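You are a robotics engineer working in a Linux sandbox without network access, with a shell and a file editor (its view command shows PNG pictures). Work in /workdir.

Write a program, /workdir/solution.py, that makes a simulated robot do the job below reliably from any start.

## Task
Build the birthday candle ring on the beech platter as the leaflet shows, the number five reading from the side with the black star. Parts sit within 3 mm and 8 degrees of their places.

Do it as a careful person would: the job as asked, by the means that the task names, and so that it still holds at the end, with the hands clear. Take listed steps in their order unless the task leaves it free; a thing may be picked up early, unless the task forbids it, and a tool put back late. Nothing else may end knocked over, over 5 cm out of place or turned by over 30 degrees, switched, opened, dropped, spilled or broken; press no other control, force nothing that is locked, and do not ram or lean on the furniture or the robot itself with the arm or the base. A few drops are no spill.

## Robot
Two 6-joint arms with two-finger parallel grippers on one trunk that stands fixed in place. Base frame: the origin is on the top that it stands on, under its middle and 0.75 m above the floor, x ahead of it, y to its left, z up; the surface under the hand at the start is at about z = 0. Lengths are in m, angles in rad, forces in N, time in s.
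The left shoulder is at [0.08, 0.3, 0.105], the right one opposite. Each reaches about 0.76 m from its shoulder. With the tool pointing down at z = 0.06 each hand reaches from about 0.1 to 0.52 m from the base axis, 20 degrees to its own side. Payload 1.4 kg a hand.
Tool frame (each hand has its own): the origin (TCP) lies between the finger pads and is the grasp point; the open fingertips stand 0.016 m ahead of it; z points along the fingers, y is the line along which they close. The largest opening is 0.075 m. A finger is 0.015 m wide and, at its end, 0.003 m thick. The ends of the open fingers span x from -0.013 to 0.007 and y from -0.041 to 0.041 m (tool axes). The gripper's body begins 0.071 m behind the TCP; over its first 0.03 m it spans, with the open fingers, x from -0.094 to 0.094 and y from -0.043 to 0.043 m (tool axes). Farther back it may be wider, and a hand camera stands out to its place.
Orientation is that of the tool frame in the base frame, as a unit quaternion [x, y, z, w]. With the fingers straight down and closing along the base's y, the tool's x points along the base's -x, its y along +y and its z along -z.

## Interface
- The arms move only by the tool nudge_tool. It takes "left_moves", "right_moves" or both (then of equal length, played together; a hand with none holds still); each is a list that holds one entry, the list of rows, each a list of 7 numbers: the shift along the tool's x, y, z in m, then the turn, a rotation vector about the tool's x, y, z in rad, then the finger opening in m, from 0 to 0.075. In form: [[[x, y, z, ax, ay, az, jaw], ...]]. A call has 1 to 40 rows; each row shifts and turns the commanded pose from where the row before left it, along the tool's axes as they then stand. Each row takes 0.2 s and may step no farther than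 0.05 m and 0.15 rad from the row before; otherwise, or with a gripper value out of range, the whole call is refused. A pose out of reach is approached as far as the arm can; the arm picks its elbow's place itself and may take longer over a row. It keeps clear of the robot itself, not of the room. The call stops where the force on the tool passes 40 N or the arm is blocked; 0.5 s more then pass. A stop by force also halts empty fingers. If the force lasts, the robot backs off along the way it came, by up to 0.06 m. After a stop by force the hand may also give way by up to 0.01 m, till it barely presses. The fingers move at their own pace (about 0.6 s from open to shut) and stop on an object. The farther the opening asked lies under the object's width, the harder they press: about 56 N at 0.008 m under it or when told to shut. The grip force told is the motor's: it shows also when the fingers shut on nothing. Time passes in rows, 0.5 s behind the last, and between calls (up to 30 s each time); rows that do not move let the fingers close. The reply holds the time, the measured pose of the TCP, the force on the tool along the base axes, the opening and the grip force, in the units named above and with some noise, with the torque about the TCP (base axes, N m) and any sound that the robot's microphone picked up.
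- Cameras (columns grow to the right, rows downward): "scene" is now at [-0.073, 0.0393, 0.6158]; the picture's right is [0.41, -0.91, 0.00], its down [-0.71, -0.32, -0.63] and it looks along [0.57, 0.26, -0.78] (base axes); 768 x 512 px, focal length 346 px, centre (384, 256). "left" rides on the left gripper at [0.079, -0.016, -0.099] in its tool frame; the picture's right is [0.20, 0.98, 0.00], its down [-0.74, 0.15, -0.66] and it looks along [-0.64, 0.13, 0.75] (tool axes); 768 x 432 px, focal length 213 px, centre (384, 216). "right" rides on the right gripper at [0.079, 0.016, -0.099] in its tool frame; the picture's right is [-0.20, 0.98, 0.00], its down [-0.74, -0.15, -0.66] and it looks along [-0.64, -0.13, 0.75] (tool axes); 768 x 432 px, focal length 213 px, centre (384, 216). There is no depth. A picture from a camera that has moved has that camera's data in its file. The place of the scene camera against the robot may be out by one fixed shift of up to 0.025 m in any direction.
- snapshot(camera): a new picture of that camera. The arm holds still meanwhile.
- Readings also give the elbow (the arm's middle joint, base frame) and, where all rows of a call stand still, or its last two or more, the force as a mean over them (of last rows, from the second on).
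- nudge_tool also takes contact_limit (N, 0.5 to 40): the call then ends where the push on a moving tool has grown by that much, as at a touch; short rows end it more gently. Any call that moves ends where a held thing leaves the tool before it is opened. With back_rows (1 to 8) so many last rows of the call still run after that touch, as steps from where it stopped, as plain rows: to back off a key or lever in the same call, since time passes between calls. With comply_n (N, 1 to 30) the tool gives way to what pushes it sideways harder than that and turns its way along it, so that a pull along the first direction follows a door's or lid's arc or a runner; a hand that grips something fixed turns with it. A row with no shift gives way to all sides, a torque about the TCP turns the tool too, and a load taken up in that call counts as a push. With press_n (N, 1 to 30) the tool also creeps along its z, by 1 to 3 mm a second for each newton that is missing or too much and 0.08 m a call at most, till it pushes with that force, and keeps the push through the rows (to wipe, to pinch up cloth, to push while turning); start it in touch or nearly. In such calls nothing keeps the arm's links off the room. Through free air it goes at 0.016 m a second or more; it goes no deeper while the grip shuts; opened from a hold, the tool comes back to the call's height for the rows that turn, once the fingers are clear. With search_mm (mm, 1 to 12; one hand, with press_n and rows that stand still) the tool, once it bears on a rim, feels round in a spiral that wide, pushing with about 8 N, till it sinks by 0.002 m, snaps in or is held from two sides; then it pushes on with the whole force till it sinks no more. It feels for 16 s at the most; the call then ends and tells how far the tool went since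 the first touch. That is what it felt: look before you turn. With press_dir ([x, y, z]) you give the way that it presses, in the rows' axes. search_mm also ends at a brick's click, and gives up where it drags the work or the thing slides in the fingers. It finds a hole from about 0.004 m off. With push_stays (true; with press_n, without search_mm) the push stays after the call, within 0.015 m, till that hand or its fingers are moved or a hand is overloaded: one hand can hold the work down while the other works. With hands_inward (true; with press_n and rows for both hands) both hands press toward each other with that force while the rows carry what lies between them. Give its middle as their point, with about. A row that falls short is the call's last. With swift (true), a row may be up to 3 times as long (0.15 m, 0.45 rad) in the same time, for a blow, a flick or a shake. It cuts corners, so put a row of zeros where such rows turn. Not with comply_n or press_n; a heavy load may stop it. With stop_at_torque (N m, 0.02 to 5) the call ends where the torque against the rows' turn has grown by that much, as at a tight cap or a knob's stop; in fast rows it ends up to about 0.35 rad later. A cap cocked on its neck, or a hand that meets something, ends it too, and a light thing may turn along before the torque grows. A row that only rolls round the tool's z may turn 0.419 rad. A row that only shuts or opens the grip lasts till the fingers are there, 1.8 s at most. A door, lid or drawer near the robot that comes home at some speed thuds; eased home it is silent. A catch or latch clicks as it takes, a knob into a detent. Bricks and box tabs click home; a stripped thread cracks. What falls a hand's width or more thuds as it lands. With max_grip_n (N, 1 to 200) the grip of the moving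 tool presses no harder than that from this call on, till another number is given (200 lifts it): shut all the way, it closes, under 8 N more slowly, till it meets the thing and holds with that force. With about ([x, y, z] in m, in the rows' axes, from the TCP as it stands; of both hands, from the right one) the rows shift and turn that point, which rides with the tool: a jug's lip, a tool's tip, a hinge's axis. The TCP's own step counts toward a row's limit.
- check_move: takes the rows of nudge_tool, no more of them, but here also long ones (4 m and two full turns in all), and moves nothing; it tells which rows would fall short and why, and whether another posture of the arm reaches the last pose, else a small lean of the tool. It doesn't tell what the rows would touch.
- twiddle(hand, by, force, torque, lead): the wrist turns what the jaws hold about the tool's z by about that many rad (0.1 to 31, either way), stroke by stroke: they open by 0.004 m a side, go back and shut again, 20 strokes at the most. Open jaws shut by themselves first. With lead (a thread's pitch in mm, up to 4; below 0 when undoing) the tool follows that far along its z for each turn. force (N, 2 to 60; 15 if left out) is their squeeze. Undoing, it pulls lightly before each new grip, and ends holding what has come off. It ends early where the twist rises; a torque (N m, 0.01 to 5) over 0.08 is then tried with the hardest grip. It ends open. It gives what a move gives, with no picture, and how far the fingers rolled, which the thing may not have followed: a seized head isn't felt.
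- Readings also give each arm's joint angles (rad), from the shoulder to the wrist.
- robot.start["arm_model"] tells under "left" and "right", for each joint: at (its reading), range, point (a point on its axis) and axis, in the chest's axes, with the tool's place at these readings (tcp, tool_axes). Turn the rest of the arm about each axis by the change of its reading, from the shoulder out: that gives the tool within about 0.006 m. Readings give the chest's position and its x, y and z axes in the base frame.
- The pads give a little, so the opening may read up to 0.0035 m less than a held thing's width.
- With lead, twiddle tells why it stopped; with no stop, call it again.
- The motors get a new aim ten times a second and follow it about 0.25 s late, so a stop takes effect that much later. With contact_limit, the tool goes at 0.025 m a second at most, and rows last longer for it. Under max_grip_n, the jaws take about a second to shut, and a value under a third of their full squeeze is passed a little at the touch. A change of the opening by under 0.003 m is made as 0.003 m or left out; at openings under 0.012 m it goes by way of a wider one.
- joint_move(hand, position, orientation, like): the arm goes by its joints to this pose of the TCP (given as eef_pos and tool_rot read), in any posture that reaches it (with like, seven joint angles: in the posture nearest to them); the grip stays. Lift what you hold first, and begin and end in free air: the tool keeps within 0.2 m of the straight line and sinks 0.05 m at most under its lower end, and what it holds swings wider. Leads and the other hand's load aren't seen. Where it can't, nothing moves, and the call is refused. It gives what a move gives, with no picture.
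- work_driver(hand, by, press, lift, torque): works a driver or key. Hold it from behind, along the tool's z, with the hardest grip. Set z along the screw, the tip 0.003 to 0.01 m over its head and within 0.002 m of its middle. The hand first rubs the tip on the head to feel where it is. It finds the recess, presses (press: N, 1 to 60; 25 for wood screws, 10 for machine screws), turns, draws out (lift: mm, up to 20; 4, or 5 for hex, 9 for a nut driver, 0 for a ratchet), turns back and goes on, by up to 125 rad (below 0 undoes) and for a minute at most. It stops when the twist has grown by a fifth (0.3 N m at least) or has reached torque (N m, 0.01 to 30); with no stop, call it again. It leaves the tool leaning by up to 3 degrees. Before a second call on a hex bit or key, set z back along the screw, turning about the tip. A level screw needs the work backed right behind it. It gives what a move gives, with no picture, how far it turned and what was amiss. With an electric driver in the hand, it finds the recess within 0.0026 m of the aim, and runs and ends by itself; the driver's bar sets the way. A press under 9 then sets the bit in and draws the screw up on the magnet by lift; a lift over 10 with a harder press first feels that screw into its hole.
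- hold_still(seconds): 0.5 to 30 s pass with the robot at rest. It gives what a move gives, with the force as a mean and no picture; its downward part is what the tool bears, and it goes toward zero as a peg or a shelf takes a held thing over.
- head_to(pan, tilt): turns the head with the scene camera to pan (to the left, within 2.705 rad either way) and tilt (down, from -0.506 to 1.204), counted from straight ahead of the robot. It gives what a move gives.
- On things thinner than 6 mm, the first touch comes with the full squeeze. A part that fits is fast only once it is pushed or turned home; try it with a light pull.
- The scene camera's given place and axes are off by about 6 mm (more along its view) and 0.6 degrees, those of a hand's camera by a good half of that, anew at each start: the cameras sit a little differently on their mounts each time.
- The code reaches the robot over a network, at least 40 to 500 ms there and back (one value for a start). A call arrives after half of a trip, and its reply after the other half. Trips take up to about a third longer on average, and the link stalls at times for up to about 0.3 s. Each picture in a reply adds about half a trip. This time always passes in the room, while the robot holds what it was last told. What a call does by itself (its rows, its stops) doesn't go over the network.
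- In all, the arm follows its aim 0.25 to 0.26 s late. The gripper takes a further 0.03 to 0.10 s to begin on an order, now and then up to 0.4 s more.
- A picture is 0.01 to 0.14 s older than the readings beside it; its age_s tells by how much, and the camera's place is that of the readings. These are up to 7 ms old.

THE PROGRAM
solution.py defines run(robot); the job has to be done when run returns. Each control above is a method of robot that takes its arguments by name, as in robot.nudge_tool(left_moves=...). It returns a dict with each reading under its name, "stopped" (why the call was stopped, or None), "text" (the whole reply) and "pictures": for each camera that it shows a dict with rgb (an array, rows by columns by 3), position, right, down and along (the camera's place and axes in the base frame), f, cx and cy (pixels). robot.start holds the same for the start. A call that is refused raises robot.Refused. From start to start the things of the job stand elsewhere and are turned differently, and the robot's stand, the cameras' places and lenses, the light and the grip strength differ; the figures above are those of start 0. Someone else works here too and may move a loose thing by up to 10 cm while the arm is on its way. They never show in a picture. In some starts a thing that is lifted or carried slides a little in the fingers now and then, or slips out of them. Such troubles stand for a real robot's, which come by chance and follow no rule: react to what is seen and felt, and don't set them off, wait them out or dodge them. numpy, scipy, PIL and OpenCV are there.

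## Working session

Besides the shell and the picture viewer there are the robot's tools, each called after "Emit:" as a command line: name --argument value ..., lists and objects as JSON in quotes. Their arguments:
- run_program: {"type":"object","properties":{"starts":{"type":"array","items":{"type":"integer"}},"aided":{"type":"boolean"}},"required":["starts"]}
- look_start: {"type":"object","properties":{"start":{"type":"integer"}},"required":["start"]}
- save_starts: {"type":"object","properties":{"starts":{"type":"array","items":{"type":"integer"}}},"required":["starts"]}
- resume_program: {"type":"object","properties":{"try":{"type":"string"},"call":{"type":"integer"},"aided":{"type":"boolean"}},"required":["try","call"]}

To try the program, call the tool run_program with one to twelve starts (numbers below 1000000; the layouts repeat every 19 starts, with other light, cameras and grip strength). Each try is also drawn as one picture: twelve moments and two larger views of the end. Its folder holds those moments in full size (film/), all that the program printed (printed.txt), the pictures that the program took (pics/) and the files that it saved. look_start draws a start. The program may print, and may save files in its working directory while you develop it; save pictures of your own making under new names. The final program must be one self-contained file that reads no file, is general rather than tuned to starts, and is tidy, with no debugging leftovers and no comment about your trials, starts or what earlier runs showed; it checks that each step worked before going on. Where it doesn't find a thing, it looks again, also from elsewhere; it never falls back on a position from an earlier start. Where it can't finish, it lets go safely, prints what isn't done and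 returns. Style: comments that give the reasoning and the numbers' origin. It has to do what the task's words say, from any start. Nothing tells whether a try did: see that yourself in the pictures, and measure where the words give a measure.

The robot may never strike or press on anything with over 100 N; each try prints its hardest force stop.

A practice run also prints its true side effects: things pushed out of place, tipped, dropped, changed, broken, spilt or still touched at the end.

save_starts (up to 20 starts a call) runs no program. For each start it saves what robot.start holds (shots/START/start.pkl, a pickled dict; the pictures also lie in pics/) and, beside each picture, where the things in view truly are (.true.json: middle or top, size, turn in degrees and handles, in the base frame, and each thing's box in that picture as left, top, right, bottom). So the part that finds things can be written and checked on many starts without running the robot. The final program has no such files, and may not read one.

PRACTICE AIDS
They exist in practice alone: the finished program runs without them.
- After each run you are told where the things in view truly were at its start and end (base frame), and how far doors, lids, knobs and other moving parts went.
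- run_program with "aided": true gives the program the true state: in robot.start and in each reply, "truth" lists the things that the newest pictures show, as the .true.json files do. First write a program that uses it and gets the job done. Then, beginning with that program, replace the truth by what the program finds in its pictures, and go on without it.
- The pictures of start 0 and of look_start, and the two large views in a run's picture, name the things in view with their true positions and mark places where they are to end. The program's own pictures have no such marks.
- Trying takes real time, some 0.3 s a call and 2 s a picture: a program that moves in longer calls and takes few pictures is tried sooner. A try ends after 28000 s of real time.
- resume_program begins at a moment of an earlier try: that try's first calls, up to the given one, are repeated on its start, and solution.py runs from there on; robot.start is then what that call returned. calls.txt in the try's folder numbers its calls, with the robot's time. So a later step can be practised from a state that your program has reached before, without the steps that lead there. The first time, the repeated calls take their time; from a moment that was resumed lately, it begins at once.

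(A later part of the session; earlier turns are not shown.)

```bash
cd /workdir; cat src/20_shapes.py; cat dev/geo.py; cat dev/head1.py
```

```text
# ======================================================================================
# Shapes. Every solid is a union of prisms (flat outlines pulled along their z). One
# distance map per outline serves for hiding edges, for silhouettes and for clearances.
# ======================================================================================

def circle(radius, x=0.0, y=0.0, start=0.0, end=360.0):
    count = int(max(40, 1.2 * radius) * abs(end - start) / 360) + 1
    a = np.radians(np.linspace(start, end, count, endpoint=abs(end - start) < 360))
    return np.c_[x + radius * np.cos(a), y + radius * np.sin(a)]


def box(x0, x1, y0, y1):
    return np.array([[x0, y0], [x1, y0], [x1, y1], [x0, y1]], float)


class Prism:
    """Outline, holes and heights are given in mm. Edges are left out ("sharp": of top, sides
    and bottom) where the real thing is chamfered or where nothing can be seen of them."""

    MARGIN = 0.02

    def __init__(self, outline, z0, z1, paint="wood", holes=(), frame=np.eye(4), sharp="top sides bottom"):
        self.loops = [self._wound(np.array(outline) * MM, 1)] + [self._wound(np.array(h) * MM, -1) for h in holes]
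        self.low = np.r_[self.loops[0].min(0), z0 * MM]
        self.high = np.r_[self.loops[0].max(0), z1 * MM]
        self.paint, self.frame, self.to_local, self.sharp = paint, frame, inv(frame), sharp
        self.cell = 0.25 * MM if (self.high - self.low).max() < 0.25 else 0.5 * MM
        self.corner = self.low[:2] - self.MARGIN
        inside = np.zeros(np.ceil((self.high[:2] + self.MARGIN - self.corner) / self.cell).astype(int)[::-1], np.uint8)
        cv2.fillPoly(inside, [np.round((p - self.corner) / self.cell * 16).astype(np.int32) for p in self.loops], 1, shift=4)
        away, deep = (cv2.distanceTransform(m, cv2.DIST_L2, 5) for m in (1 - inside, inside))
        self.map = (away - deep + inside) * np.float32(self.cell)

    @staticmethod
    def _wound(loop, sense):
        following = np.roll(loop, -1, 0)
        area = (loop[:, 0] * following[:, 1] - loop[:, 1] * following[:, 0]).sum()
        return loop if area * sense > 0 else loop[::-1]

    def outline_distance(self, p):
        cells = (p[..., :2] - self.corner) / self.cell
        clipped = np.clip(cells, 0, np.array(self.map.shape[::-1]) - 1)
        index = (clipped + 0.5).astype(int)
        return self.map[index[..., 1], index[..., 0]] + np.abs(cells - clipped).max(-1) * self.cell

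    def distance(self, points):
        p = apply(self.to_local, points)
        a, b = self.outline_distance(p), np.maximum(self.low[2] - p[..., 2], p[..., 2] - self.high[2])
        return np.where((a > 0) & (b > 0), np.hypot(a, b), np.maximum(a, b))

    def blocks(self, eye, points, skin):
        """Which of the lines from the eye to the points run deeper than skin through the prism."""
        eye, ways = apply(self.to_local, eye), apply(self.to_local, points)
        ways -= eye
        ways[np.abs(ways) < 1e-9] = 1e-9
        t0, t1 = (self.low + skin - eye) / ways, (self.high - skin - eye) / ways
        enter, leave = np.maximum(np.minimum(t0, t1).max(1), 0), np.minimum(np.maximum(t0, t1).min(1), 1)
        hit = (enter < leave) & (self.high[2] - self.low[2] > 2 * skin)
        if hit.any():
            t = enter[hit, None] + (leave - enter)[hit, None] * np.linspace(0, 1, 14)
            hit[hit] = self.outline_distance(eye + t[..., None] * ways[hit, None]).min(1) < -skin
        return hit

    def edges(self, spacing):
        """Rows of: point, direction, the normals of the two faces that meet there, 1 if they meet at a corner."""
        rows = []

        def add(points, direction, first, second, corner):
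            columns = np.broadcast_arrays(points, direction, first, second)
            rows.append(np.c_[np.hstack(columns), np.full(len(points), corner)])

        z0, z1 = self.low[2], self.high[2]
        for loop in self.loops:
            sides = np.c_[np.roll(loop, -1, 0) - loop, np.zeros(len(loop))]
            lengths, along = size(sides), unit(sides)
            outward = np.cross(along, UP)
            ends = np.cumsum(lengths)
            run = np.arange(spacing / 2, ends[-1], spacing)
            k = np.searchsorted(ends, run)
            points = np.c_[loop[k], np.zeros(len(k))] + along[k] * (run - ends[k] + lengths[k])[:, None]
            if "top" in self.sharp:
                add(points + z1 * UP, along[k], UP, outward[k], 1)
            if "bottom" in self.sharp:
                add(points + z0 * UP, along[k], -UP, outward[k], 1)
            heights = np.arange(z0 + spacing / 2, z1, spacing)[:, None]
            for k, bend in enumerate(np.cross(np.roll(along, 1, 0), along)[:, 2]):
                if "sides" in self.sharp and bend > 0 and len(heights):
                    add(np.r_[loop[k], 0] + heights * UP, UP, outward[k - 1], outward[k], bend > 0.4)
        rows = np.vstack(rows) if rows else np.zeros((0, 13))
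        rows[:, :12] = (rows[:, :12].reshape(-1, 3) @ self.frame[:3, :3].T).reshape(-1, 12)
        rows[:, :3] += self.frame[:3, 3]
        return rows


class Shape:
    def __init__(self, prisms, spacing=1 * MM):
        self.prisms = prisms
        rows, paints = [], []
        for prism in prisms:
            edges = prism.edges(spacing)
            probe = edges[:, :3] + 0.3 * MM * (edges[:, 6:9] + edges[:, 9:12])
            for other in prisms:  # an edge inside a neighbour, or flush with it, doesn't show
                if other is not prism:
                    keep = other.distance(probe) > 0.38 * MM
                    edges, probe = edges[keep], probe[keep]
            rows.append(edges)
            paints += [prism.paint] * len(edges)
        rows = np.vstack(rows)
        self.points, self.directions, self.first, self.second = (rows[:, k:k + 3] for k in (0, 3, 6, 9))
        self.corner, self.paints = rows[:, 12] > 0, np.array(paints)
        corners = np.vstack([apply(p.frame, np.array([p.low, p.high])) for p in prisms])
        self.low, self.high = corners.min(0), corners.max(0)
        self.middle, self.radius = (self.low + self.high) / 2, size(self.high - self.low) / 2

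    def distance(self, points):
        return np.min([prism.distance(points) for prism in self.prisms], axis=0)

    def blocks(self, eye, points, skin=0.35 * MM):
        ways = unit(points - eye)
        near = np.flatnonzero(size(np.cross(self.middle - eye, ways)) < self.radius + abs(skin))
        hidden = np.zeros(len(points), bool)
        for prism in self.prisms:
            if len(near):
                hit = prism.blocks(eye, points[near], skin)
                hidden[near[hit]] = True
                near = near[~hit]
        return hidden
# parametric bundle adjustment of the kit's geometry
exec(open('/workdir/src/10_kin.py').read()); exec(open('/workdir/src/20_shapes.py').read())
import pickle,json,sys,os
np.set_printoptions(precision=2,suppress=True,linewidth=170)
G=dict(pz=27,pr=110,pc=1.5,pegR=83,pegr=7,pegz=33,pegc=1.5,sx=-42,sr=14,sq=.4,so_x=12,so_y=22,si_x=6,si_y=15,sz=41,
 bz=11,bx0=-160,bx1=140,by0=-340,by1=340,cx0=-125,cx1=-95,cy0=85,cy1=335,cz=23,ch=8,kx0=-80,kx1=-52,ky0=-333,ky1=-123,kz=23,fx0=-147,fx1=-117,fy0=-333,fy1=-153,fz=23,
 qo=100,qi=66,qh=8,qR=83,qt=18,qa=44.5,qx=73)
if os.path.exists('dev/G.json'): G.update(json.load(open('dev/G.json')))
def star(G):
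    a=np.arange(10)*36*DEG; r=np.where(np.arange(10)%2,G['sq'],1)*G['sr']; return np.c_[G['sx']+r*np.cos(a),r*np.sin(a)]
def circ(r,x=0,y=0,n=48,a0=0,a1=360):
    a=np.radians(np.linspace(a0,a1,n,endpoint=abs(a1-a0)<360)); return np.c_[x+r*np.cos(a),y+r*np.sin(a)]
def kit_spec(G):
    S=[(box(G['bx0'],G['bx1'],G['by0'],G['by1']),0,G['bz'],[],'top sides bottom'),
       (circ(G['pr'],n=128),G['bz'],G['pz']-G['pc'],[],'top'),(circ(G['pr']-G['pc'],n=128),G['bz'],G['pz'],[],'top'),
       (star(G),G['pz']-.2,G['pz']+.2,[],'top'),
       (box(-G['so_x'],G['so_x'],-G['so_y'],G['so_y']),G['pz'],G['sz'],[box(-G['si_x'],G['si_x'],-G['si_y'],G['si_y'])],'top sides'),
       (box(G['cx0'],G['cx1'],G['cy0'],G['cy1']),G['bz'],G['cz'],[circ(G['ch'],-110,102+54*k) for k in range(5)],'top sides'),
       (box(G['kx0'],G['kx1'],G['ky0'],G['ky1']),G['bz'],G['kz'],[],'top sides'),
       (box(G['fx0'],G['fx1'],G['fy0'],G['fy1']),G['bz'],G['fz'],[],'top sides')]
    for k in range(8):
        a=(22.5+45*k)*DEG; x,y=G['pegR']*np.cos(a),G['pegR']*np.sin(a)
        S+=[(circ(G['pegr'],x,y),G['pz'],G['pegz']-G['pegc'],[],'top'),(circ(G['pegr']-G['pegc'],x,y),G['pz'],G['pegz'],[],'top')]
    return S
def q_spec(G):
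    o=np.r_[circ(G['qo'],-G['qx'],0,33,-G['qa'],G['qa']),circ(G['qi'],-G['qx'],0,33,G['qa'],-G['qa'])]
    return [(o,0,G['qt'],[circ(G['qh'],G['qR']*np.cos(np.pi/8)-G['qx'],s*G['qR']*np.sin(np.pi/8)) for s in(1,-1)],'top sides bottom')]
def shape(S,sp): return Shape([Prism(o,a,b,holes=h,sharp=s) for o,a,b,h,s in S],sp)
def cam_of(pic): return pose(pic['position'],np.array([pic['right'],pic['down'],pic['along']]).T)
def ortho(T):
    u,_,v=np.linalg.svd(T[:3,:3]); return pose(T[:3,3],u@v)
def proj(pic,c): return c[...,:2]/np.maximum(c[...,2:],1e-3)*pic['f']+[pic['cx']-.5,pic['cy']-.5]
def visible(pic,Tc,bodies,which,occ=None):
    sh,T=bodies[which]; eye=apply(inv(T),Tc[:3,3]); v=unit(eye-sh.points)
    a,b=(v*sh.first).sum(1),(v*sh.second).sum(1)
    ok=((a>0)!=(b>0))|((a>0)&(b>0)&sh.corner); idx=np.flatnonzero(ok)
    W=apply(T,sh.points[idx]); c=apply(inv(Tc),W); u=proj(pic,c)
    H,Wd=pic['rgb'].shape[:2]
    ok=(c[:,2]>.02)&(u[:,0]>4)&(u[:,0]<Wd-5)&(u[:,1]>4)&(u[:,1]<H-5)
    idx,W,u=idx[ok],W[ok],u[ok]
    if occ is not None:
        ok=~occ[u[:,1].astype(int),u[:,0].astype(int)]; idx,W,u=idx[ok],W[ok],u[ok]
    _,f=np.unique((u//3).astype(int)@[1,1000],return_index=True); idx,W=idx[f],W[f]
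    for s2,T2 in bodies:
        ok=~s2.blocks(apply(inv(T2),Tc[:3,3]),apply(inv(T2),W)); idx,W=idx[ok],W[ok]
    return idx,W,sh.directions[idx]@T[:3,:3].T
def normals(pic,Tc,W,D):
    c=apply(inv(Tc),W); u=proj(pic,c); t=unit(proj(pic,apply(inv(Tc),W+1e-4*D))-u); return u,np.c_[t[:,1],-t[:,0]]
def measure(img,u,n,R,sig):
    ts=np.arange(-R-1,R+1.01,.5); t=np.c_[-n[:,1],n[:,0]]
    prof=0
    for k in(-1,0,1):
        p=(u+k*t)[:,None]+ts[None,:,None]*n[:,None]
        prof=prof+cv2.remap(img,p[...,0].astype('f4'),p[...,1].astype('f4'),cv2.INTER_LINEAR,borderMode=cv2.BORDER_REPLICATE)/3
    g=size(prof[:,2:]-prof[:,:-2]); ts=ts[1:-1]; lv=prof.mean(2)[:,1:-1]+25
    pk=(g[:,1:-1]>=g[:,:-2])&(g[:,1:-1]>g[:,2:])
    sc=pk*np.sqrt(g[:,1:-1])*np.exp(-.5*(ts[1:-1]/sig)**2); j=sc.argmax(1)+1; i=np.arange(len(u))
    a,b,c=g[i,j-1],g[i,j],g[i,j+1]; off=ts[j]+.25*(a-c)/np.minimum(a-2*b+c,-1e-6)
    return off,np.where(sc.max(1)>0,b/lv[i,j],0)
def feat(rgb):
    f=cv2.GaussianBlur(rgb.astype('f4'),(0,0),.6); m=f.mean(2,keepdims=True); return (m+1.8*(f-m)).astype('f4')
def jac_cam(pic,Tc,W,n):
    c=apply(inv(Tc),W); g=np.c_[n,-(n*c[:,:2]).sum(1)/c[:,2]]*pic['f']/c[:,2:]; g=g@Tc[:3,:3].T
    return g,-np.c_[g,np.cross(W-Tc[:3,3],g)]
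def fit_cam(pic,img,Tc,bodies,occ,sched=(10,8,6,4,3,2,1.5,1.5),use=None):
    for k,s in enumerate(sched):
        if k%3==0:
            V=[visible(pic,Tc,bodies,i,occ) for i in (use or range(len(bodies)))]; W=np.vstack([v[1] for v in V]); D=np.vstack([v[2] for v in V])
        u,n=normals(pic,Tc,W,D); off,g=measure(img,u,n,int(2*s),s); w0=np.clip((g-.04)/.15,0,1)
        _,J=jac_cam(pic,Tc,W,n); x=np.zeros(6)
        for it in range(5):
            w=w0/(1+((off-J@x)/(s*.35))**2)**2 if it else w0
            x=np.linalg.solve((J.T*w)@J+np.diag([1e4]*3+[400]*3),J.T@(w*off))
        Tc=nudged(Tc,x)
    r=off-J@x
    return Tc,(w0*np.exp(-.5*(r/.6)**2)).sum()/len(r),len(r)
def gripper_mask(log):
    st=np.array([l['pic']['rgb'].astype('f4') for l in log]); m=(np.percentile(st.max(3),85,axis=0)<125)&(np.median(st.max(3)-st.min(3),0)<14)
    lab,n=ndimage.label(ndimage.binary_opening(m,iterations=2)); m=lab==lab[400,384]
    return ndimage.binary_dilation(ndimage.binary_fill_holes(m),iterations=6)
def draw(pic,Tc,bodies,occ=None,k=2):
    im=cv2.resize(pic['rgb'],None,fx=k,fy=k,interpolation=cv2.INTER_CUBIC)
    for i in range(len(bodies)):
        _,W,D=visible(pic,Tc,bodies,i,occ)
        for x,y in (proj(pic,apply(inv(Tc),W))+.5)*k-.5: cv2.circle(im,(int(x*16),int(y*16)),10,(0,255,255),-1,cv2.LINE_AA,4)
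    return im
def truth_bodies(D,Q):
    th={}
    for l in [D['start']]+D['log']:
        for t in l['truth']: th[t['name']]=t
    p=th['beech platter']; K=level(*p['centre'][:2],0,(p['yaw']+90)*DEG)
    return K,[(Q,inv(K)@level(*t['centre'][:2],.011,(t['yaw']+90)*DEG)) for n,t in th.items() if 'quarter' in n]
def plane(pic,Tc,O,A,B,ar,br,k=8,gamma=.75,step=10):
    a=np.arange(ar[0],ar[1],np.sign(ar[1]-ar[0])/k); b=np.arange(br[0],br[1],np.sign(br[1]-br[0])/k)
    W=(np.array(O)+a[None,:,None]*np.array(A)+b[:,None,None]*np.array(B))*MM
    u=proj(pic,apply(inv(Tc),W.reshape(-1,3))).reshape(W.shape[:2]+(2,)).astype('f4')
    im=cv2.remap(pic['rgb'],u[...,0],u[...,1],cv2.INTER_CUBIC); im=np.ascontiguousarray((255*(im/255)**gamma).astype('u1')); g=im.copy()
    for v in range(-1000,1000,step):
        if min(ar)<=v<=max(ar): x=int(abs(v-ar[0])*k); cv2.line(g,(x,0),(x,9999),(255,255,255),1); cv2.putText(im,str(v),(x+2,12),0,.4,(255,255,0),1); cv2.putText(g,str(v),(x+2,12),0,.4,(255,255,0),1)
        if min(br)<=v<=max(br): y=int(abs(v-br[0])*k); cv2.line(g,(0,y),(9999,y),(255,255,255),1); cv2.putText(im,str(v),(0,y-2),0,.4,(255,255,0),1); cv2.putText(g,str(v),(0,y-2),0,.4,(255,255,0),1)
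    return cv2.addWeighted(im,.6,g,.4,0)
def load(run):
    return pickle.load(open(f'runs/{run}/log.pkl','rb')),pickle.load(open(f'runs/{run}/cams.pkl','rb'))
import pickle,time
def P(p,yaw=0,pitch=0,lean=0): return pose(p,tool_axes(yaw*DEG,pitch*DEG,lean*DEG))
class Bot:
    def __init__(s,robot):
        s.r=robot; s.last=robot.start; s.log=[]; s.C={h:read_pose(robot.start,h) for h in HANDS}; s.jaw={'left':.075,'right':.075}
        s.start=robot.start; s.moves=[]
    def go(s,h,B,jaw=None,snap=True,still=1,**k):
        if jaw is not None: s.jaw[h]=jaw
        qa,_=joints_for(h,s.C[h]); qb,room=joints_for(h,B)
        if room<.03: print('unreachable',h,B[:3,3],qb); return
        n=int(max(1,np.ceil(abs(qb-qa).max()/.06),len(straight(s.C[h],B))))
        Ts=[tool_pose(h,qa+(qb-qa)*i/n) for i in range(n+1)]+[B]*still
        rows=rows_along(Ts,s.jaw[h])
        while rows:
            r=s.r.nudge_tool(**{h+'_moves':[rows[:40]]},**k); rows=rows[40:]
        s.C[h]=B; s.last=r
        T=read_pose(r,h); e=step_to(B,T); s.moves.append((h,qa,qb,T,r[h+'_joint angles'],r[h+'_contact_force']))
        print(len(s.log),h,B[:3,3].round(3),'err',np.round(e[:3]*1e3,1),np.round(e[3:]/DEG,1),r['stopped'],r[h+'_contact_force'],r[h+'_finger_gap'],np.round((joints_for(h,T)[0]-qb)*1e3,0),r.get('sound',''))
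        if size(e[:3])>.008 or size(e[3:])>3*DEG: print('RESYNC',r['text']); s.C[h]=T
        if snap: s.snap(h)
        return r
    def snap(s,c):
        r=s.r.snapshot(camera=c); d=dict(s.last); d.update(r); d['cam']=c; d['pic']=d.pop('pictures')[c]; d['cmd']=dict(s.C); s.log.append(d); return d
    def save(s): pickle.dump(dict(start=s.start,log=s.log,moves=s.moves),open('log.pkl','wb'))
```

View /workdir/start0/pics/000_scene.png

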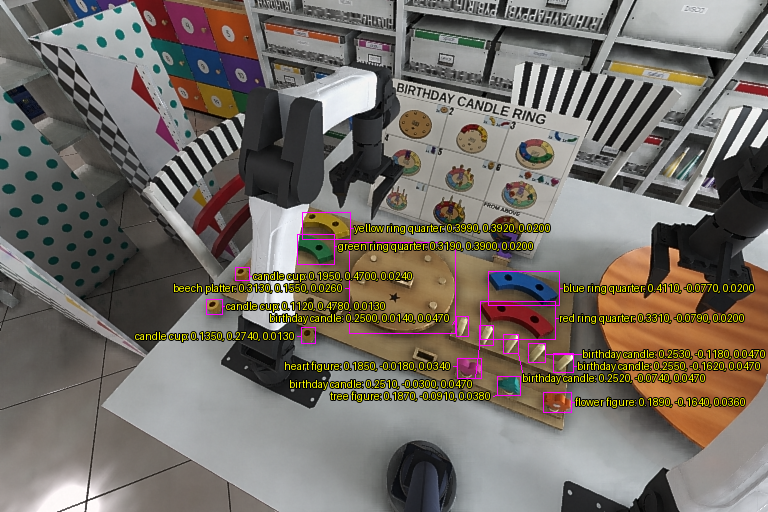

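```bash
cd /workdir; ls v shots/0 shots/0/pics runs/005_start2 runs/005_start2/pics | head -150; cat dev/err.py dev/ba2.py dev/fing.py; cat solution.py | tail -50
```

```text
runs/005_start2:
calls.txt
cams.pkl
film
film.png
log.pkl
pics
printed.txt
qp.pkl
solution.py

runs/005_start2/pics:
000_left.json
000_left.png
000_right.json
000_right.png
000_scene.json
000_scene.png
001_left.json
001_left.png
003_left.json
003_left.png
005_left.json
005_left.png
008_left.json
008_left.png
010_left.json
010_left.png
013_left.json
013_left.png
016_left.json
016_left.png
018_left.json
018_left.png
021_left.json
021_left.png
023_left.json
023_left.png
026_left.json
026_left.png
029_left.json
029_left.png
032_left.json
032_left.png
034_left.json
034_left.png
037_left.json
037_left.png
040_left.json
040_left.png
043_left.json
043_left.png
046_left.json
046_left.png
048_left.json
048_left.png
051_left.json
051_left.png
053_left.json
053_left.png
056_left.json
056_left.png
059_left.json
059_left.png
061_left.json
061_left.png
064_left.json
064_left.png
068_left.json
068_left.png
072_left.json
072_left.png
075_left.json
075_left.png
077_left.json
077_left.png
080_left.json
080_left.png
082_left.json
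082_left.png
084_left.json
084_left.png
087_left.json
087_left.png
089_left.json
089_left.png
092_left.json
092_left.png
094_left.json
094_left.png
097_left.json
097_left.png
099_left.json
099_left.png
102_left.json
102_left.png
104_left.json
104_left.png
106_left.json
106_left.png
107_scene.json
107_scene.png

shots/0:
pics
start.pkl

shots/0/pics:
000_left.json
000_left.png
000_left.true.json
000_right.json
000_right.png
000_right.true.json
000_scene.json
000_scene.png
000_scene.true.json

v:
005_start2.png
005_start9.png
a.png
b.png
l0.png
m0.png
m1.png
m2.png
m3.png
m4.png
exec(open('/workdir/dev/geo.py').read())
from scipy.optimize import least_squares
for r in sys.argv[1:]:
    D=pickle.load(open(f'runs/{r}/log.pkl','rb')); res=pickle.load(open(f'runs/{r}/cams.pkl','rb')); K,_=truth_bodies(D,None)
    ids=[i for i in res if res[i][1]>.55]; h='left'
    Tr=np.array([read_pose(D['log'][i],h) for i in ids]); q=joints_for(h,Tr)[0]; M=ortho(np.mean([inv(T)@cam_of(D['log'][i]['pic']) for T,i in zip(Tr,ids)],0))
    C=np.array([res[i][0] for i in ids]); qc=joints_for(h,np.array([D['log'][i]['cmd'][h] for i in ids]))[0]
    def grav(q):
        F=arm_frames(h,q); out=np.zeros(6)
        ms=[(1,1.4,(0,0,.13)),(2,1.0,(0,0,.13)),(3,.45,(0,0,-.05)),(4,.4,(0,0,0)),(5,.7,(0,0,-.07))]
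        for j,k in enumerate((2,1,1,1,0,2)):
            for l,m,c in ms:
                if l>=j: out[j]+=np.cross(apply(F[l],np.array(c,float))-F[j][:3,3],[0,0,-9.81*m])@F[j][:3,k]
        return out
    tau=np.array([grav(x) for x in q])
    for mode in ('off','off+grav','off+grav+sign','all'):
        def f(x,full=False):
            dq=x[:6]+(x[15:21]*tau if 'grav' in mode or mode=='all' else 0)+(x[21:27]*np.tanh(tau/.05) if 'sign' in mode or mode=='all' else 0)+(x[27:33]*(qc-q)/.005 if mode=='all' else 0)
            P=inv(nudged(K,np.r_[x[12:14],0,0,0,x[14]]))@tool_pose(h,q+dq)@nudged(M,x[6:12])
            e=np.array([step_to(a,b) for a,b in zip(P,C)])
            if full: return e
            return np.r_[(e/np.r_[[.0005]*3,[.002]*3]).ravel(),x/np.r_[[.05]*6,[.003]*3,[.005]*3,.0005,.0005,.006,[.02]*18]]
        x=least_squares(f,np.zeros(33),loss='soft_l1').x; e=f(x,1)
        print(r,mode,len(ids),'rms',e[:,:3].std(0)*1e3,e[:,3:].std(0)/DEG,'\n  off',x[:6]/DEG,'mount',x[6:9]*1e3,x[9:12]/DEG,'\n  grav',x[15:21]/DEG,'sign',x[21:27]/DEG,'dir',x[27:]/DEG)
    Tt=K@C@inv(M); dq=(joints_for(h,Tt)[0]-q)/DEG
# parts' dimensions with cameras held fixed
exec(open('/workdir/dev/geo.py').read())
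STAND=pose((0,0,0),np.array([[0,0,-1.],[-1,0,0],[0,1,0]]))
def mir(p): p=np.array(p,float); return np.r_[p,(p*[-1,1])[::-1][(p[::-1,0]!=0)]]
def five(g):
    o=np.r_[[(g['l'],g['b']),(g['l'],g['t']),(g['r'],g['t']),(g['r'],g['u']),(g['s'],g['u'])],circ(g['R'],g['x'],g['y'],30,103,-154),circ(g['ri'],g['x'],g['y'],24,-154,125)]
    return [(o,-g['th']/2,g['th']/2,[],1),(box(-g['pw'],g['pw'],g['p0'],g['p1']),-g['pt']/2,g['pt']/2,[],1)]
def heart(g): return [(mir([(g[f'u{i}'],g[f'v{i}']) for i in range(11)]+[(0,g['vc'])]),-g['th']/2,g['th']/2,[],1),(circ(g['cr']),10,g['cz'],[],0)]
def tree(g): return [(mir([(g['a'],g['v0']),(g['b'],g['v1']),(g['c'],g['v1']),(g['d'],g['v2']),(g['e'],g['v2']),(0,g['v3'])]),-g['th']/2,g['th']/2,[],1)]
def flower(g):
    a=np.radians(np.arange(0,360,5.)); r=g['r0']+g['r1']*abs(np.cos(3*a))**g['e']; return [(np.c_[r*np.sin(a),g['v']+r*np.cos(a)],-g['th']/2,g['th']/2,[],1)]
def cup(g): return [(circ(g['R']),g['h0'],g['h1'],[circ(g['b'])],0),(circ(g['s']),0,g['h0'],[],0)]
def candle(g): return [(circ(g['R']),17,g['h'],[],0)]
hp=[(2.6,15),(11,24),(16.5,29.5),(19.3,35),(19.8,38.5),(18,43),(14.5,46),(11,47),(7,46.3),(3.5,44),(1,41)]
P={'five':(five,dict(l=-15,b=45,t=78,r=15.5,u=68.5,s=-5.5,R=18.5,ri=8.9,x=-1.2,y=37.7,th=12,pw=19,p0=13,p1=19.5,pt=14),[('006_start7',-132,-95,11),('005_start2',-132,-95,11)]),
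 'heart':(heart,dict(th=12,vc=39.5,cr=11,cz=13,**{f'u{i}':p[0] for i,p in enumerate(hp)},**{f'v{i}':p[1] for i,p in enumerate(hp)}),[(r,-132,-170,11) for r in('006_start7','005_start2','005_start9')]),
 'tree':(tree,dict(a=18.3,b=7,c=13,d=4.2,e=8.2,v0=15,v1=28,v2=40,v3=53,th=12),[(r,-132,-243,11) for r in('006_start7','005_start2','005_start9')]),
 'flower':(flower,dict(r0=13.3,r1=6.7,e=.8,v=30.5,th=12),[(r,-132,-316,11) for r in('006_start7','005_start9')]),
 'cup':(cup,dict(R=12,h0=10,h1=26,b=7,s=7.3),[('005_start2',-152.7,131.7,11),('005_start2',-178.8,243.2,0),('005_start2',-226.3,101,0),('005_start9',-216.2,104.8,0),('005_start9',-157.7,132.8,11),('006_start7',-184,117,0)]),
 'candle':(candle,dict(R=6.3,h=64.5),[('006_start7',-66,-140-44*k,11) for k in range(5)])}
data={r:load(r) for r in('006_start7','005_start2','005_start9')}
occ={(r,h):gripper_mask([l for l in data[r][0]['log'][5:] if l['cam']==h]) for r,h in(('006_start7','right'),('005_start2','left'),('005_start9','left'))}
def build(S): return Shape([Prism(o,a,b,holes=h,frame=STAND if f else np.eye(4)) for o,a,b,h,f in S],.001)
def segs(S): return np.vstack([np.c_[L,np.roll(L,-1,0),np.full(len(L),a),np.full(len(L),b),np.full(len(L),f)] for o,a,b,h,f in S for L in [o]+list(h)])
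def tag(S,sh):
    S=segs(S); d=S[:,2:4]-S[:,:2]; q=np.where(S[None,:,6:]>0,apply(inv(STAND),sh.points)[:,None],sh.points[:,None])/MM
    f=np.clip(((q[...,:2]-S[:,:2])*d).sum(2)/(d*d).sum(1),0,1); hz=np.clip((q[...,2]-S[:,4])/(S[:,5]-S[:,4]),0,1)
    k=(size(S[:,:2]+f[...,None]*d-q[...,:2])+abs(S[:,4]+hz*(S[:,5]-S[:,4])-q[...,2])).argmin(1); i=np.arange(len(k)); return np.c_[k,f[i,k],hz[i,k]]
def pts(S,t):
    S=segs(S)[t[:,0].astype(int)]; p=np.c_[S[:,:2]+t[:,1:2]*(S[:,2:4]-S[:,:2]),S[:,4]+t[:,2]*(S[:,5]-S[:,4])]*MM; return np.where(S[:,6:]>0,apply(STAND,p),p)
F={}
for name,(fn,g,inst) in P.items():
    keys=list(g); Ts=[level(x*MM,y*MM,z*MM) for _,x,y,z in inst]; g0=dict(g)
    for s in(3,2,2,1.5,1.2,1.2):
        sh=build(fn(g)); t=tag(fn(g),sh); dP=np.stack([(pts(fn({**g,k:g[k]+.01}),t)-pts(fn(g),t))/.01 for k in keys],-1)
        n=len(keys)+3*len(inst); H=np.eye(n)*3; b=np.zeros(n); b[:len(keys)]=[3*(g0[k]-g[k]) for k in keys]; rs=[]
        for j,(r,*_) in enumerate(inst):
            D,res=data[r]
            for i in res:
                l=D['log'][i]
                if (r,l['cam']) not in occ or res[i][1]<.55 or size(res[i][0][:3,3]-Ts[j][:3,3])>.27: continue
                pic=l['pic']; Tc=res[i][0]; idx,W,Dd=visible(pic,Tc,[(sh,Ts[j])],0,occ[r,l['cam']])
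                if len(idx)<5: continue
                if (r,i) not in F: F[r,i]=feat(pic['rgb']).astype('f2')
                u,nn=normals(pic,Tc,W,Dd); off,gg=measure(F[r,i].astype('f4'),u,nn,int(2*s+1),s); gw,_=jac_cam(pic,Tc,W,nn)
                J=np.zeros((len(idx),n)); J[:,:len(keys)]=np.einsum('ij,ijk->ik',gw@Ts[j][:3,:3],dP[idx]); c=len(keys)+3*j; J[:,c:c+3]=np.c_[gw[:,:2]*MM,np.cross(W-Ts[j][:3,3],gw)[:,2]*DEG]
                w=np.clip((gg-.04)/.15,0,1)/(1+(off/(s*.5))**2)**2; H+=(J.T*w)@J; b+=J.T@(w*off); rs+=list(abs(off))
        x=np.linalg.solve(H,b)*1.2
        for k,v in zip(keys,x): g[k]+=v
        for j in range(len(inst)): c=len(keys)+3*j; Ts[j]=nudged(Ts[j],np.r_[x[c:c+2]*MM,0,0,0,x[c+2]*DEG])
    print(name,np.median(rs).round(2),{k:float(round(v,1)) for k,v in g.items()},[np.round(T[:2,3]*1e3,1).tolist() for T in Ts])
exec(open('/workdir/dev/geo.py').read())
from scipy.optimize import least_squares
obs=[]
for s in range(19):
    d=pickle.load(open(f'shots/{s}/start.pkl','rb'))
    for h in HANDS: obs.append(((s,h),h,d['pictures'][h],d[h+'_finger_gap'],read_pose(d,h)))
for run,s,h,ids in (('005_start2',2,'left',(1,2,3)),('005_start9',9,'left',(1,2,3)),('006_start7',7,'right',(2,3,4))):
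    D,_=load(run)
    for i in ids: l=D['log'][i]; obs.append(((s,h),h,l['pic'],l[h+'_finger_gap'],read_pose(l,h)))
MN={h:ortho(np.mean([inv(o[4])@cam_of(o[2]) for o in obs if o[1]==h],0)) for h in HANDS}
for h in HANDS: print(h,MN[h][:3,3]*1e3,np.round(rotvec(MN[h][:3,:3])*1e3,1))
keys=sorted({o[0] for o in obs})
p0=np.array([2.5,7,-8,25,15.5,-8,-20,-38,-60,0,0,0,7.])
def lines(p,side,gap,h):
    wb0,wb1,zb1,wb2,z0,xc0,xc1,xc2,xc3,wc1,wc2,wc3,xf=p
    L=[[(xf,wb0,z0),(xf,wb1,zb1)],[(xf,wb1,zb1),(xf,wb2,-45)]]
    cy=MN[h][1,3]*1e3
    if side*cy<gap*500-6 and gap>.02: L+=[[(xf,0,z0),(xc0,0,z0)],[(xc0,0,z0),(xc1,wc1,0)],[(xc1,wc1,0),(xc2,wc2,-20)],[(xc2,wc2,-20),(xc3,wc3,-38)]]
    L=np.array(L,float); L[...,1]=side*(L[...,1]+gap*500); f=np.linspace(.12,.88,8)[None,:,None]
    return ((L[:,:1]*(1-f)+L[:,1:]*f)*MM).reshape(-1,3),np.repeat(unit(L[:,1]-L[:,0]),8,0)
def model(p,o):
    a,b=lines(p,1,o[3],o[1]),lines(p,-1,o[3],o[1]); return np.r_[a[0],b[0]],np.r_[a[1],b[1]]
p=p0.copy(); m={k:np.zeros(6) for k in keys}; imgs=[feat(o[2]['rgb']) for o in obs]
for s in (6,5,4,3,2,2,1.5,1.2,1.2):
    H=np.eye(13+6*len(keys))*1.; b=np.zeros(len(H)); H[:13,:13]*=.3; b[:13]=.3*(p0-p); H[12,12]=100; b[12]=100*(7-p[12]); rs=[]
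    for j,k in enumerate(keys):
        sl=slice(13+6*j,19+6*j); pr=np.r_[[1/.0017**2]*3,[1/.004**2]*3]*3; H[sl,sl]=np.diag(pr); b[sl]=-pr*m[k]
    for o,img in zip(obs,imgs):
        Tc=nudged(MN[o[1]],m[o[0]]); W,Dd=model(p,o); u,n=normals(o[2],Tc,W,Dd); off,g=measure(img,u,n,int(2*s+1),s); gw,Jc=jac_cam(o[2],Tc,W,n)
        J=np.zeros((len(W),len(H))); j=keys.index(o[0]); J[:,13+6*j:19+6*j]=Jc
        for a in range(13): J[:,a]=((model(p+np.eye(13)[a]*.01,o)[0]-W)*gw).sum(1)/.01
        w=np.clip((g-.05)/.3,0,1)/(1+(off/(s*.6))**2)**2*2; H+=(J.T*w)@J; b+=J.T@(w*off); rs.append(np.median(abs(off)))
    x=np.linalg.solve(H,b); p+=x[:13]
    for j,k in enumerate(keys): m[k]+=x[13+6*j:19+6*j]
    print(s,np.mean(rs).round(2),np.max(rs).round(2),p)
for h in HANDS:
    A=np.array([m[k] for k in keys if k[1]==h]); print(h,A.mean(0)*1e3,A.std(0)*1e3,abs(A).max(0)*1e3)
for k in((2,'left'),(9,'left'),(7,'right')): print(k,m[k][:3]*1e3,m[k][3:]/DEG)

def straight(A, B, max_shift=0.03, max_turn=0.12):
    """Poses on the straight way from A to B, both included."""
    step = step_to(A, B)
    count = int(max(1, np.ceil(size(step[:3]) / max_shift), np.ceil(size(step[3:]) / max_turn)))
    return [nudged(A, step * k / count) for k in range(count + 1)]
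import pickle,time
def P(p,yaw=0,pitch=0,lean=0): return pose(p,tool_axes(yaw*DEG,pitch*DEG,lean*DEG))
class Bot:
    def __init__(s,robot):
        s.r=robot; s.last=robot.start; s.log=[]; s.C={h:read_pose(robot.start,h) for h in HANDS}; s.jaw={'left':.075,'right':.075}
        s.start=robot.start; s.moves=[]
    def go(s,h,B,jaw=None,snap=True,still=1,**k):
        if jaw is not None: s.jaw[h]=jaw
        qa,_=joints_for(h,s.C[h]); qb,room=joints_for(h,B)
        if room<.03: print('unreachable',h,B[:3,3],qb); return
        n=int(max(1,np.ceil(abs(qb-qa).max()/.06),len(straight(s.C[h],B))))
        Ts=[tool_pose(h,qa+(qb-qa)*i/n) for i in range(n+1)]+[B]*still
        rows=rows_along(Ts,s.jaw[h])
        while rows:
            r=s.r.nudge_tool(**{h+'_moves':[rows[:40]]},**k); rows=rows[40:]
        s.C[h]=B; s.last=r
        T=read_pose(r,h); e=step_to(B,T); s.moves.append((h,qa,qb,T,r[h+'_joint angles'],r[h+'_contact_force']))
        print(len(s.log),h,B[:3,3].round(3),'err',np.round(e[:3]*1e3,1),np.round(e[3:]/DEG,1),r['stopped'],r[h+'_contact_force'],r[h+'_finger_gap'],np.round((joints_for(h,T)[0]-qb)*1e3,0),r.get('sound',''))
        if size(e[:3])>.008 or size(e[3:])>3*DEG: print('RESYNC',r['text']); s.C[h]=T
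        if snap: s.snap(h)
        return r
    def snap(s,c):
        r=s.r.snapshot(camera=c); d=dict(s.last); d.update(r); d['cam']=c; d['pic']=d.pop('pictures')[c]; d['cmd']=dict(s.C); s.log.append(d); return d
    def save(s): pickle.dump(dict(start=s.start,log=s.log,moves=s.moves),open('log.pkl','wb'))
def run(robot):
    import io,contextlib
    with contextlib.redirect_stdout(open('out.txt','w')): go(robot)
def go(robot):
    b=Bot(robot); L='left'; R='right'
    # hands looking at each other
    b.snap(L); b.snap(R)
    for jaw in (.05,.025,.0,.075): b.go(R,b.C[R],jaw=jaw,still=4)
    b.go(L,P([.3,.15,.17],-30,10),snap=False)
    for B in [P([.3,-.1,.17],30,10),P([.25,-.1,.15],60,20),P([.3,-.05,.15],10,20),P([.22,-.18,.14],20,20),P([.2,-.1,.14],-20,0,0),P([.2,-.2,.14],-10,10),
              P([.21,-.05,.125],0,30),P([.21,-.12,.115],0,30),P([.21,-.2,.115],0,30),P([.21,-.27,.115],0,20),P([.19,-.04,.12],20,40),P([.19,-.12,.11],20,40),P([.17,-.2,.11],10,35),
              P([.13,-.12,.06],20,30),P([.13,-.04,.07],20,30),P([.135,-.2,.07],10,10),P([.14,-.24,.08],-10,0),P([.14,-.1,.12],60,0),P([.17,-.12,.11],90,20),P([.17,-.02,.11],90,20),P([.15,-.1,.12],150,0),P([.15,-.0,.12],170,0)]:
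        b.go(R,B)
    b.go(R,P([.2,-.1,.17],60,20),snap=False)
    b.go(R,P([.27,.0,.2],80,45))
    for B in [P([.25,.2,.15],0,0),P([.25,.2,.15],-90,0),P([.25,.2,.15],70,0),P([.25,.2,.15],-45,0),P([.3,.2,.15],-10,30)]:
        b.go(L,B); b.snap(R); b.snap('scene')
    b.go(L,P([.25,.2,.15],0,0),jaw=0,still=3); b.snap(R)
    b.go(L,P([.25,.2,.15],-90,0),jaw=0); b.snap(R)
    b.save()
```

```bash
cd /workdir; cat dev/mont.py; python3 dev/mont.py v/a.png runs/005_start2/pics/0{13,21,34,46,61,77}_left.png; cat shots/7/pics/000_scene.true.json | head -60
```

```text
import sys
from PIL import Image,ImageDraw
out=sys.argv[1]; fs=sys.argv[2:]; nc=2
M=Image.new('RGB',(768*nc,432*((len(fs)+nc-1)//nc)))
for i,f in enumerate(fs):
    im=Image.open(f).convert('RGB')
    if 'scene' not in f: im=im.rotate(180)
    ImageDraw.Draw(im).text((5,5),f.split('/')[-1],fill='red'); M.paste(im,(i%nc*768,i//nc*432))
M.save(out)
{"time_s": 0.0, "things": [{"name": "beech platter", "centre": [0.3, 0.045, 0.026], "size": [0.22, 0.22, 0.03], "yaw": -90.0, "tilt": 0, "foot_top_z": [0.011, 0.041], "box": [326, 264, 433, 360]}, {"name": "red ring quarter", "centre": [0.321, -0.157, 0.02], "size": [0.14, 0.053, 0.018], "yaw": -106.0, "tilt": 0, "foot_top_z": [0.011, 0.029], "box": [444, 292, 513, 327]}, {"name": "yellow ring quarter", "centre": [0.393, 0.28, 0.02], "size": [0.14, 0.053, 0.018], "yaw": -90.0, "tilt": 0, "foot_top_z": [0.011, 0.029], "box": [251, 252, 312, 277]}, {"name": "green ring quarter", "centre": [0.313, 0.28, 0.02], "size": [0.14, 0.053, 0.018], "yaw": -90.0, "tilt": 0, "foot_top_z": [0.011, 0.029], "box": [237, 281, 303, 308]}, {"name": "blue ring quarter", "centre": [0.429, -0.172, 0.02], "size": [0.14, 0.053, 0.018], "yaw": -89.0, "tilt": 0, "foot_top_z": [0.011, 0.029], "box":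 [449, 255, 513, 279]}, {"name": "candle cup", "centre": [0.111, 0.224, 0.012], "size": [0.024, 0.024, 0.026], "yaw": -90.0, "tilt": 90, "foot_top_z": [-0.005, 0.029], "box": [258, 385, 275, 403]}, {"name": "birthday candle", "centre": [0.234, -0.095, 0.047], "size": [0.012, 0.012, 0.072], "yaw": -90.0, "tilt": 0, "foot_top_z": [0.011, 0.083], "box": [445, 326, 456, 345]}, {"name": "birthday candle", "centre": [0.234, -0.139, 0.047], "size": [0.012, 0.012, 0.072], "yaw": -90.0, "tilt": 0, "foot_top_z": [0.011, 0.083], "box": [469, 328, 481, 347]}, {"name": "candle cup", "centre": [0.116, 0.162, 0.013], "size": [0.024, 0.024, 0.026], "yaw": -72.0, "tilt": 0, "foot_top_z": [0.0, 0.026], "box": [294, 385, 309, 401]}, {"name": "birthday candle", "centre": [0.234, -0.183, 0.047], "size": [0.012, 0.012, 0.072], "yaw": -90.0, "tilt": 0, "foot_top_z": [0.011, 0.083], "box": [492, 330, 506, 349]}, {"name": "candle cup", "centre": [0.144, 0.282, 0.024], "size": [0.024, 0.024, 0.026], "yaw": 141.0, "tilt": 0, "foot_top_z": [0.011, 0.037], "box": [231, 360, 248, 377]}, {"name": "birthday candle", "centre": [0.234, -0.227, 0.047], "size": [0.012, 0.012, 0.072], "yaw": -90.0, "tilt": 0, "foot_top_z": [0.011, 0.083], "box": [516, 332, 532, 352]}, {"name": "candle cup", "centre": [0.472, -0.004, 0.012], "size": [0.024, 0.024, 0.026], "yaw": 89.0, "tilt": 90, "foot_top_z": [-0.003, 0.026], "box": [403, 242, 413, 255]}, {"name": "birthday candle", "centre": [0.234, -0.271, 0.047], "size": [0.012, 0.012, 0.072], "yaw": -90.0, "tilt": 0, "foot_top_z": [0.011, 0.083], "box": [540, 335, 558, 354]}, {"name": "heart figure", "centre": [0.168, -0.125, 0.034], "size": [0.04, 0.022, 0.047], "yaw": -90.0, "tilt": 0, "foot_top_z": [0.011, 0.058], "box": [457, 367, 481, 385]}, {"name": "tree figure",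 "centre": [0.168, -0.198, 0.038], "size": [0.038, 0.022, 0.053], "yaw": -90.0, "tilt": 0, "foot_top_z": [0.011, 0.064], "box": [497, 371, 520, 389]}]}
```

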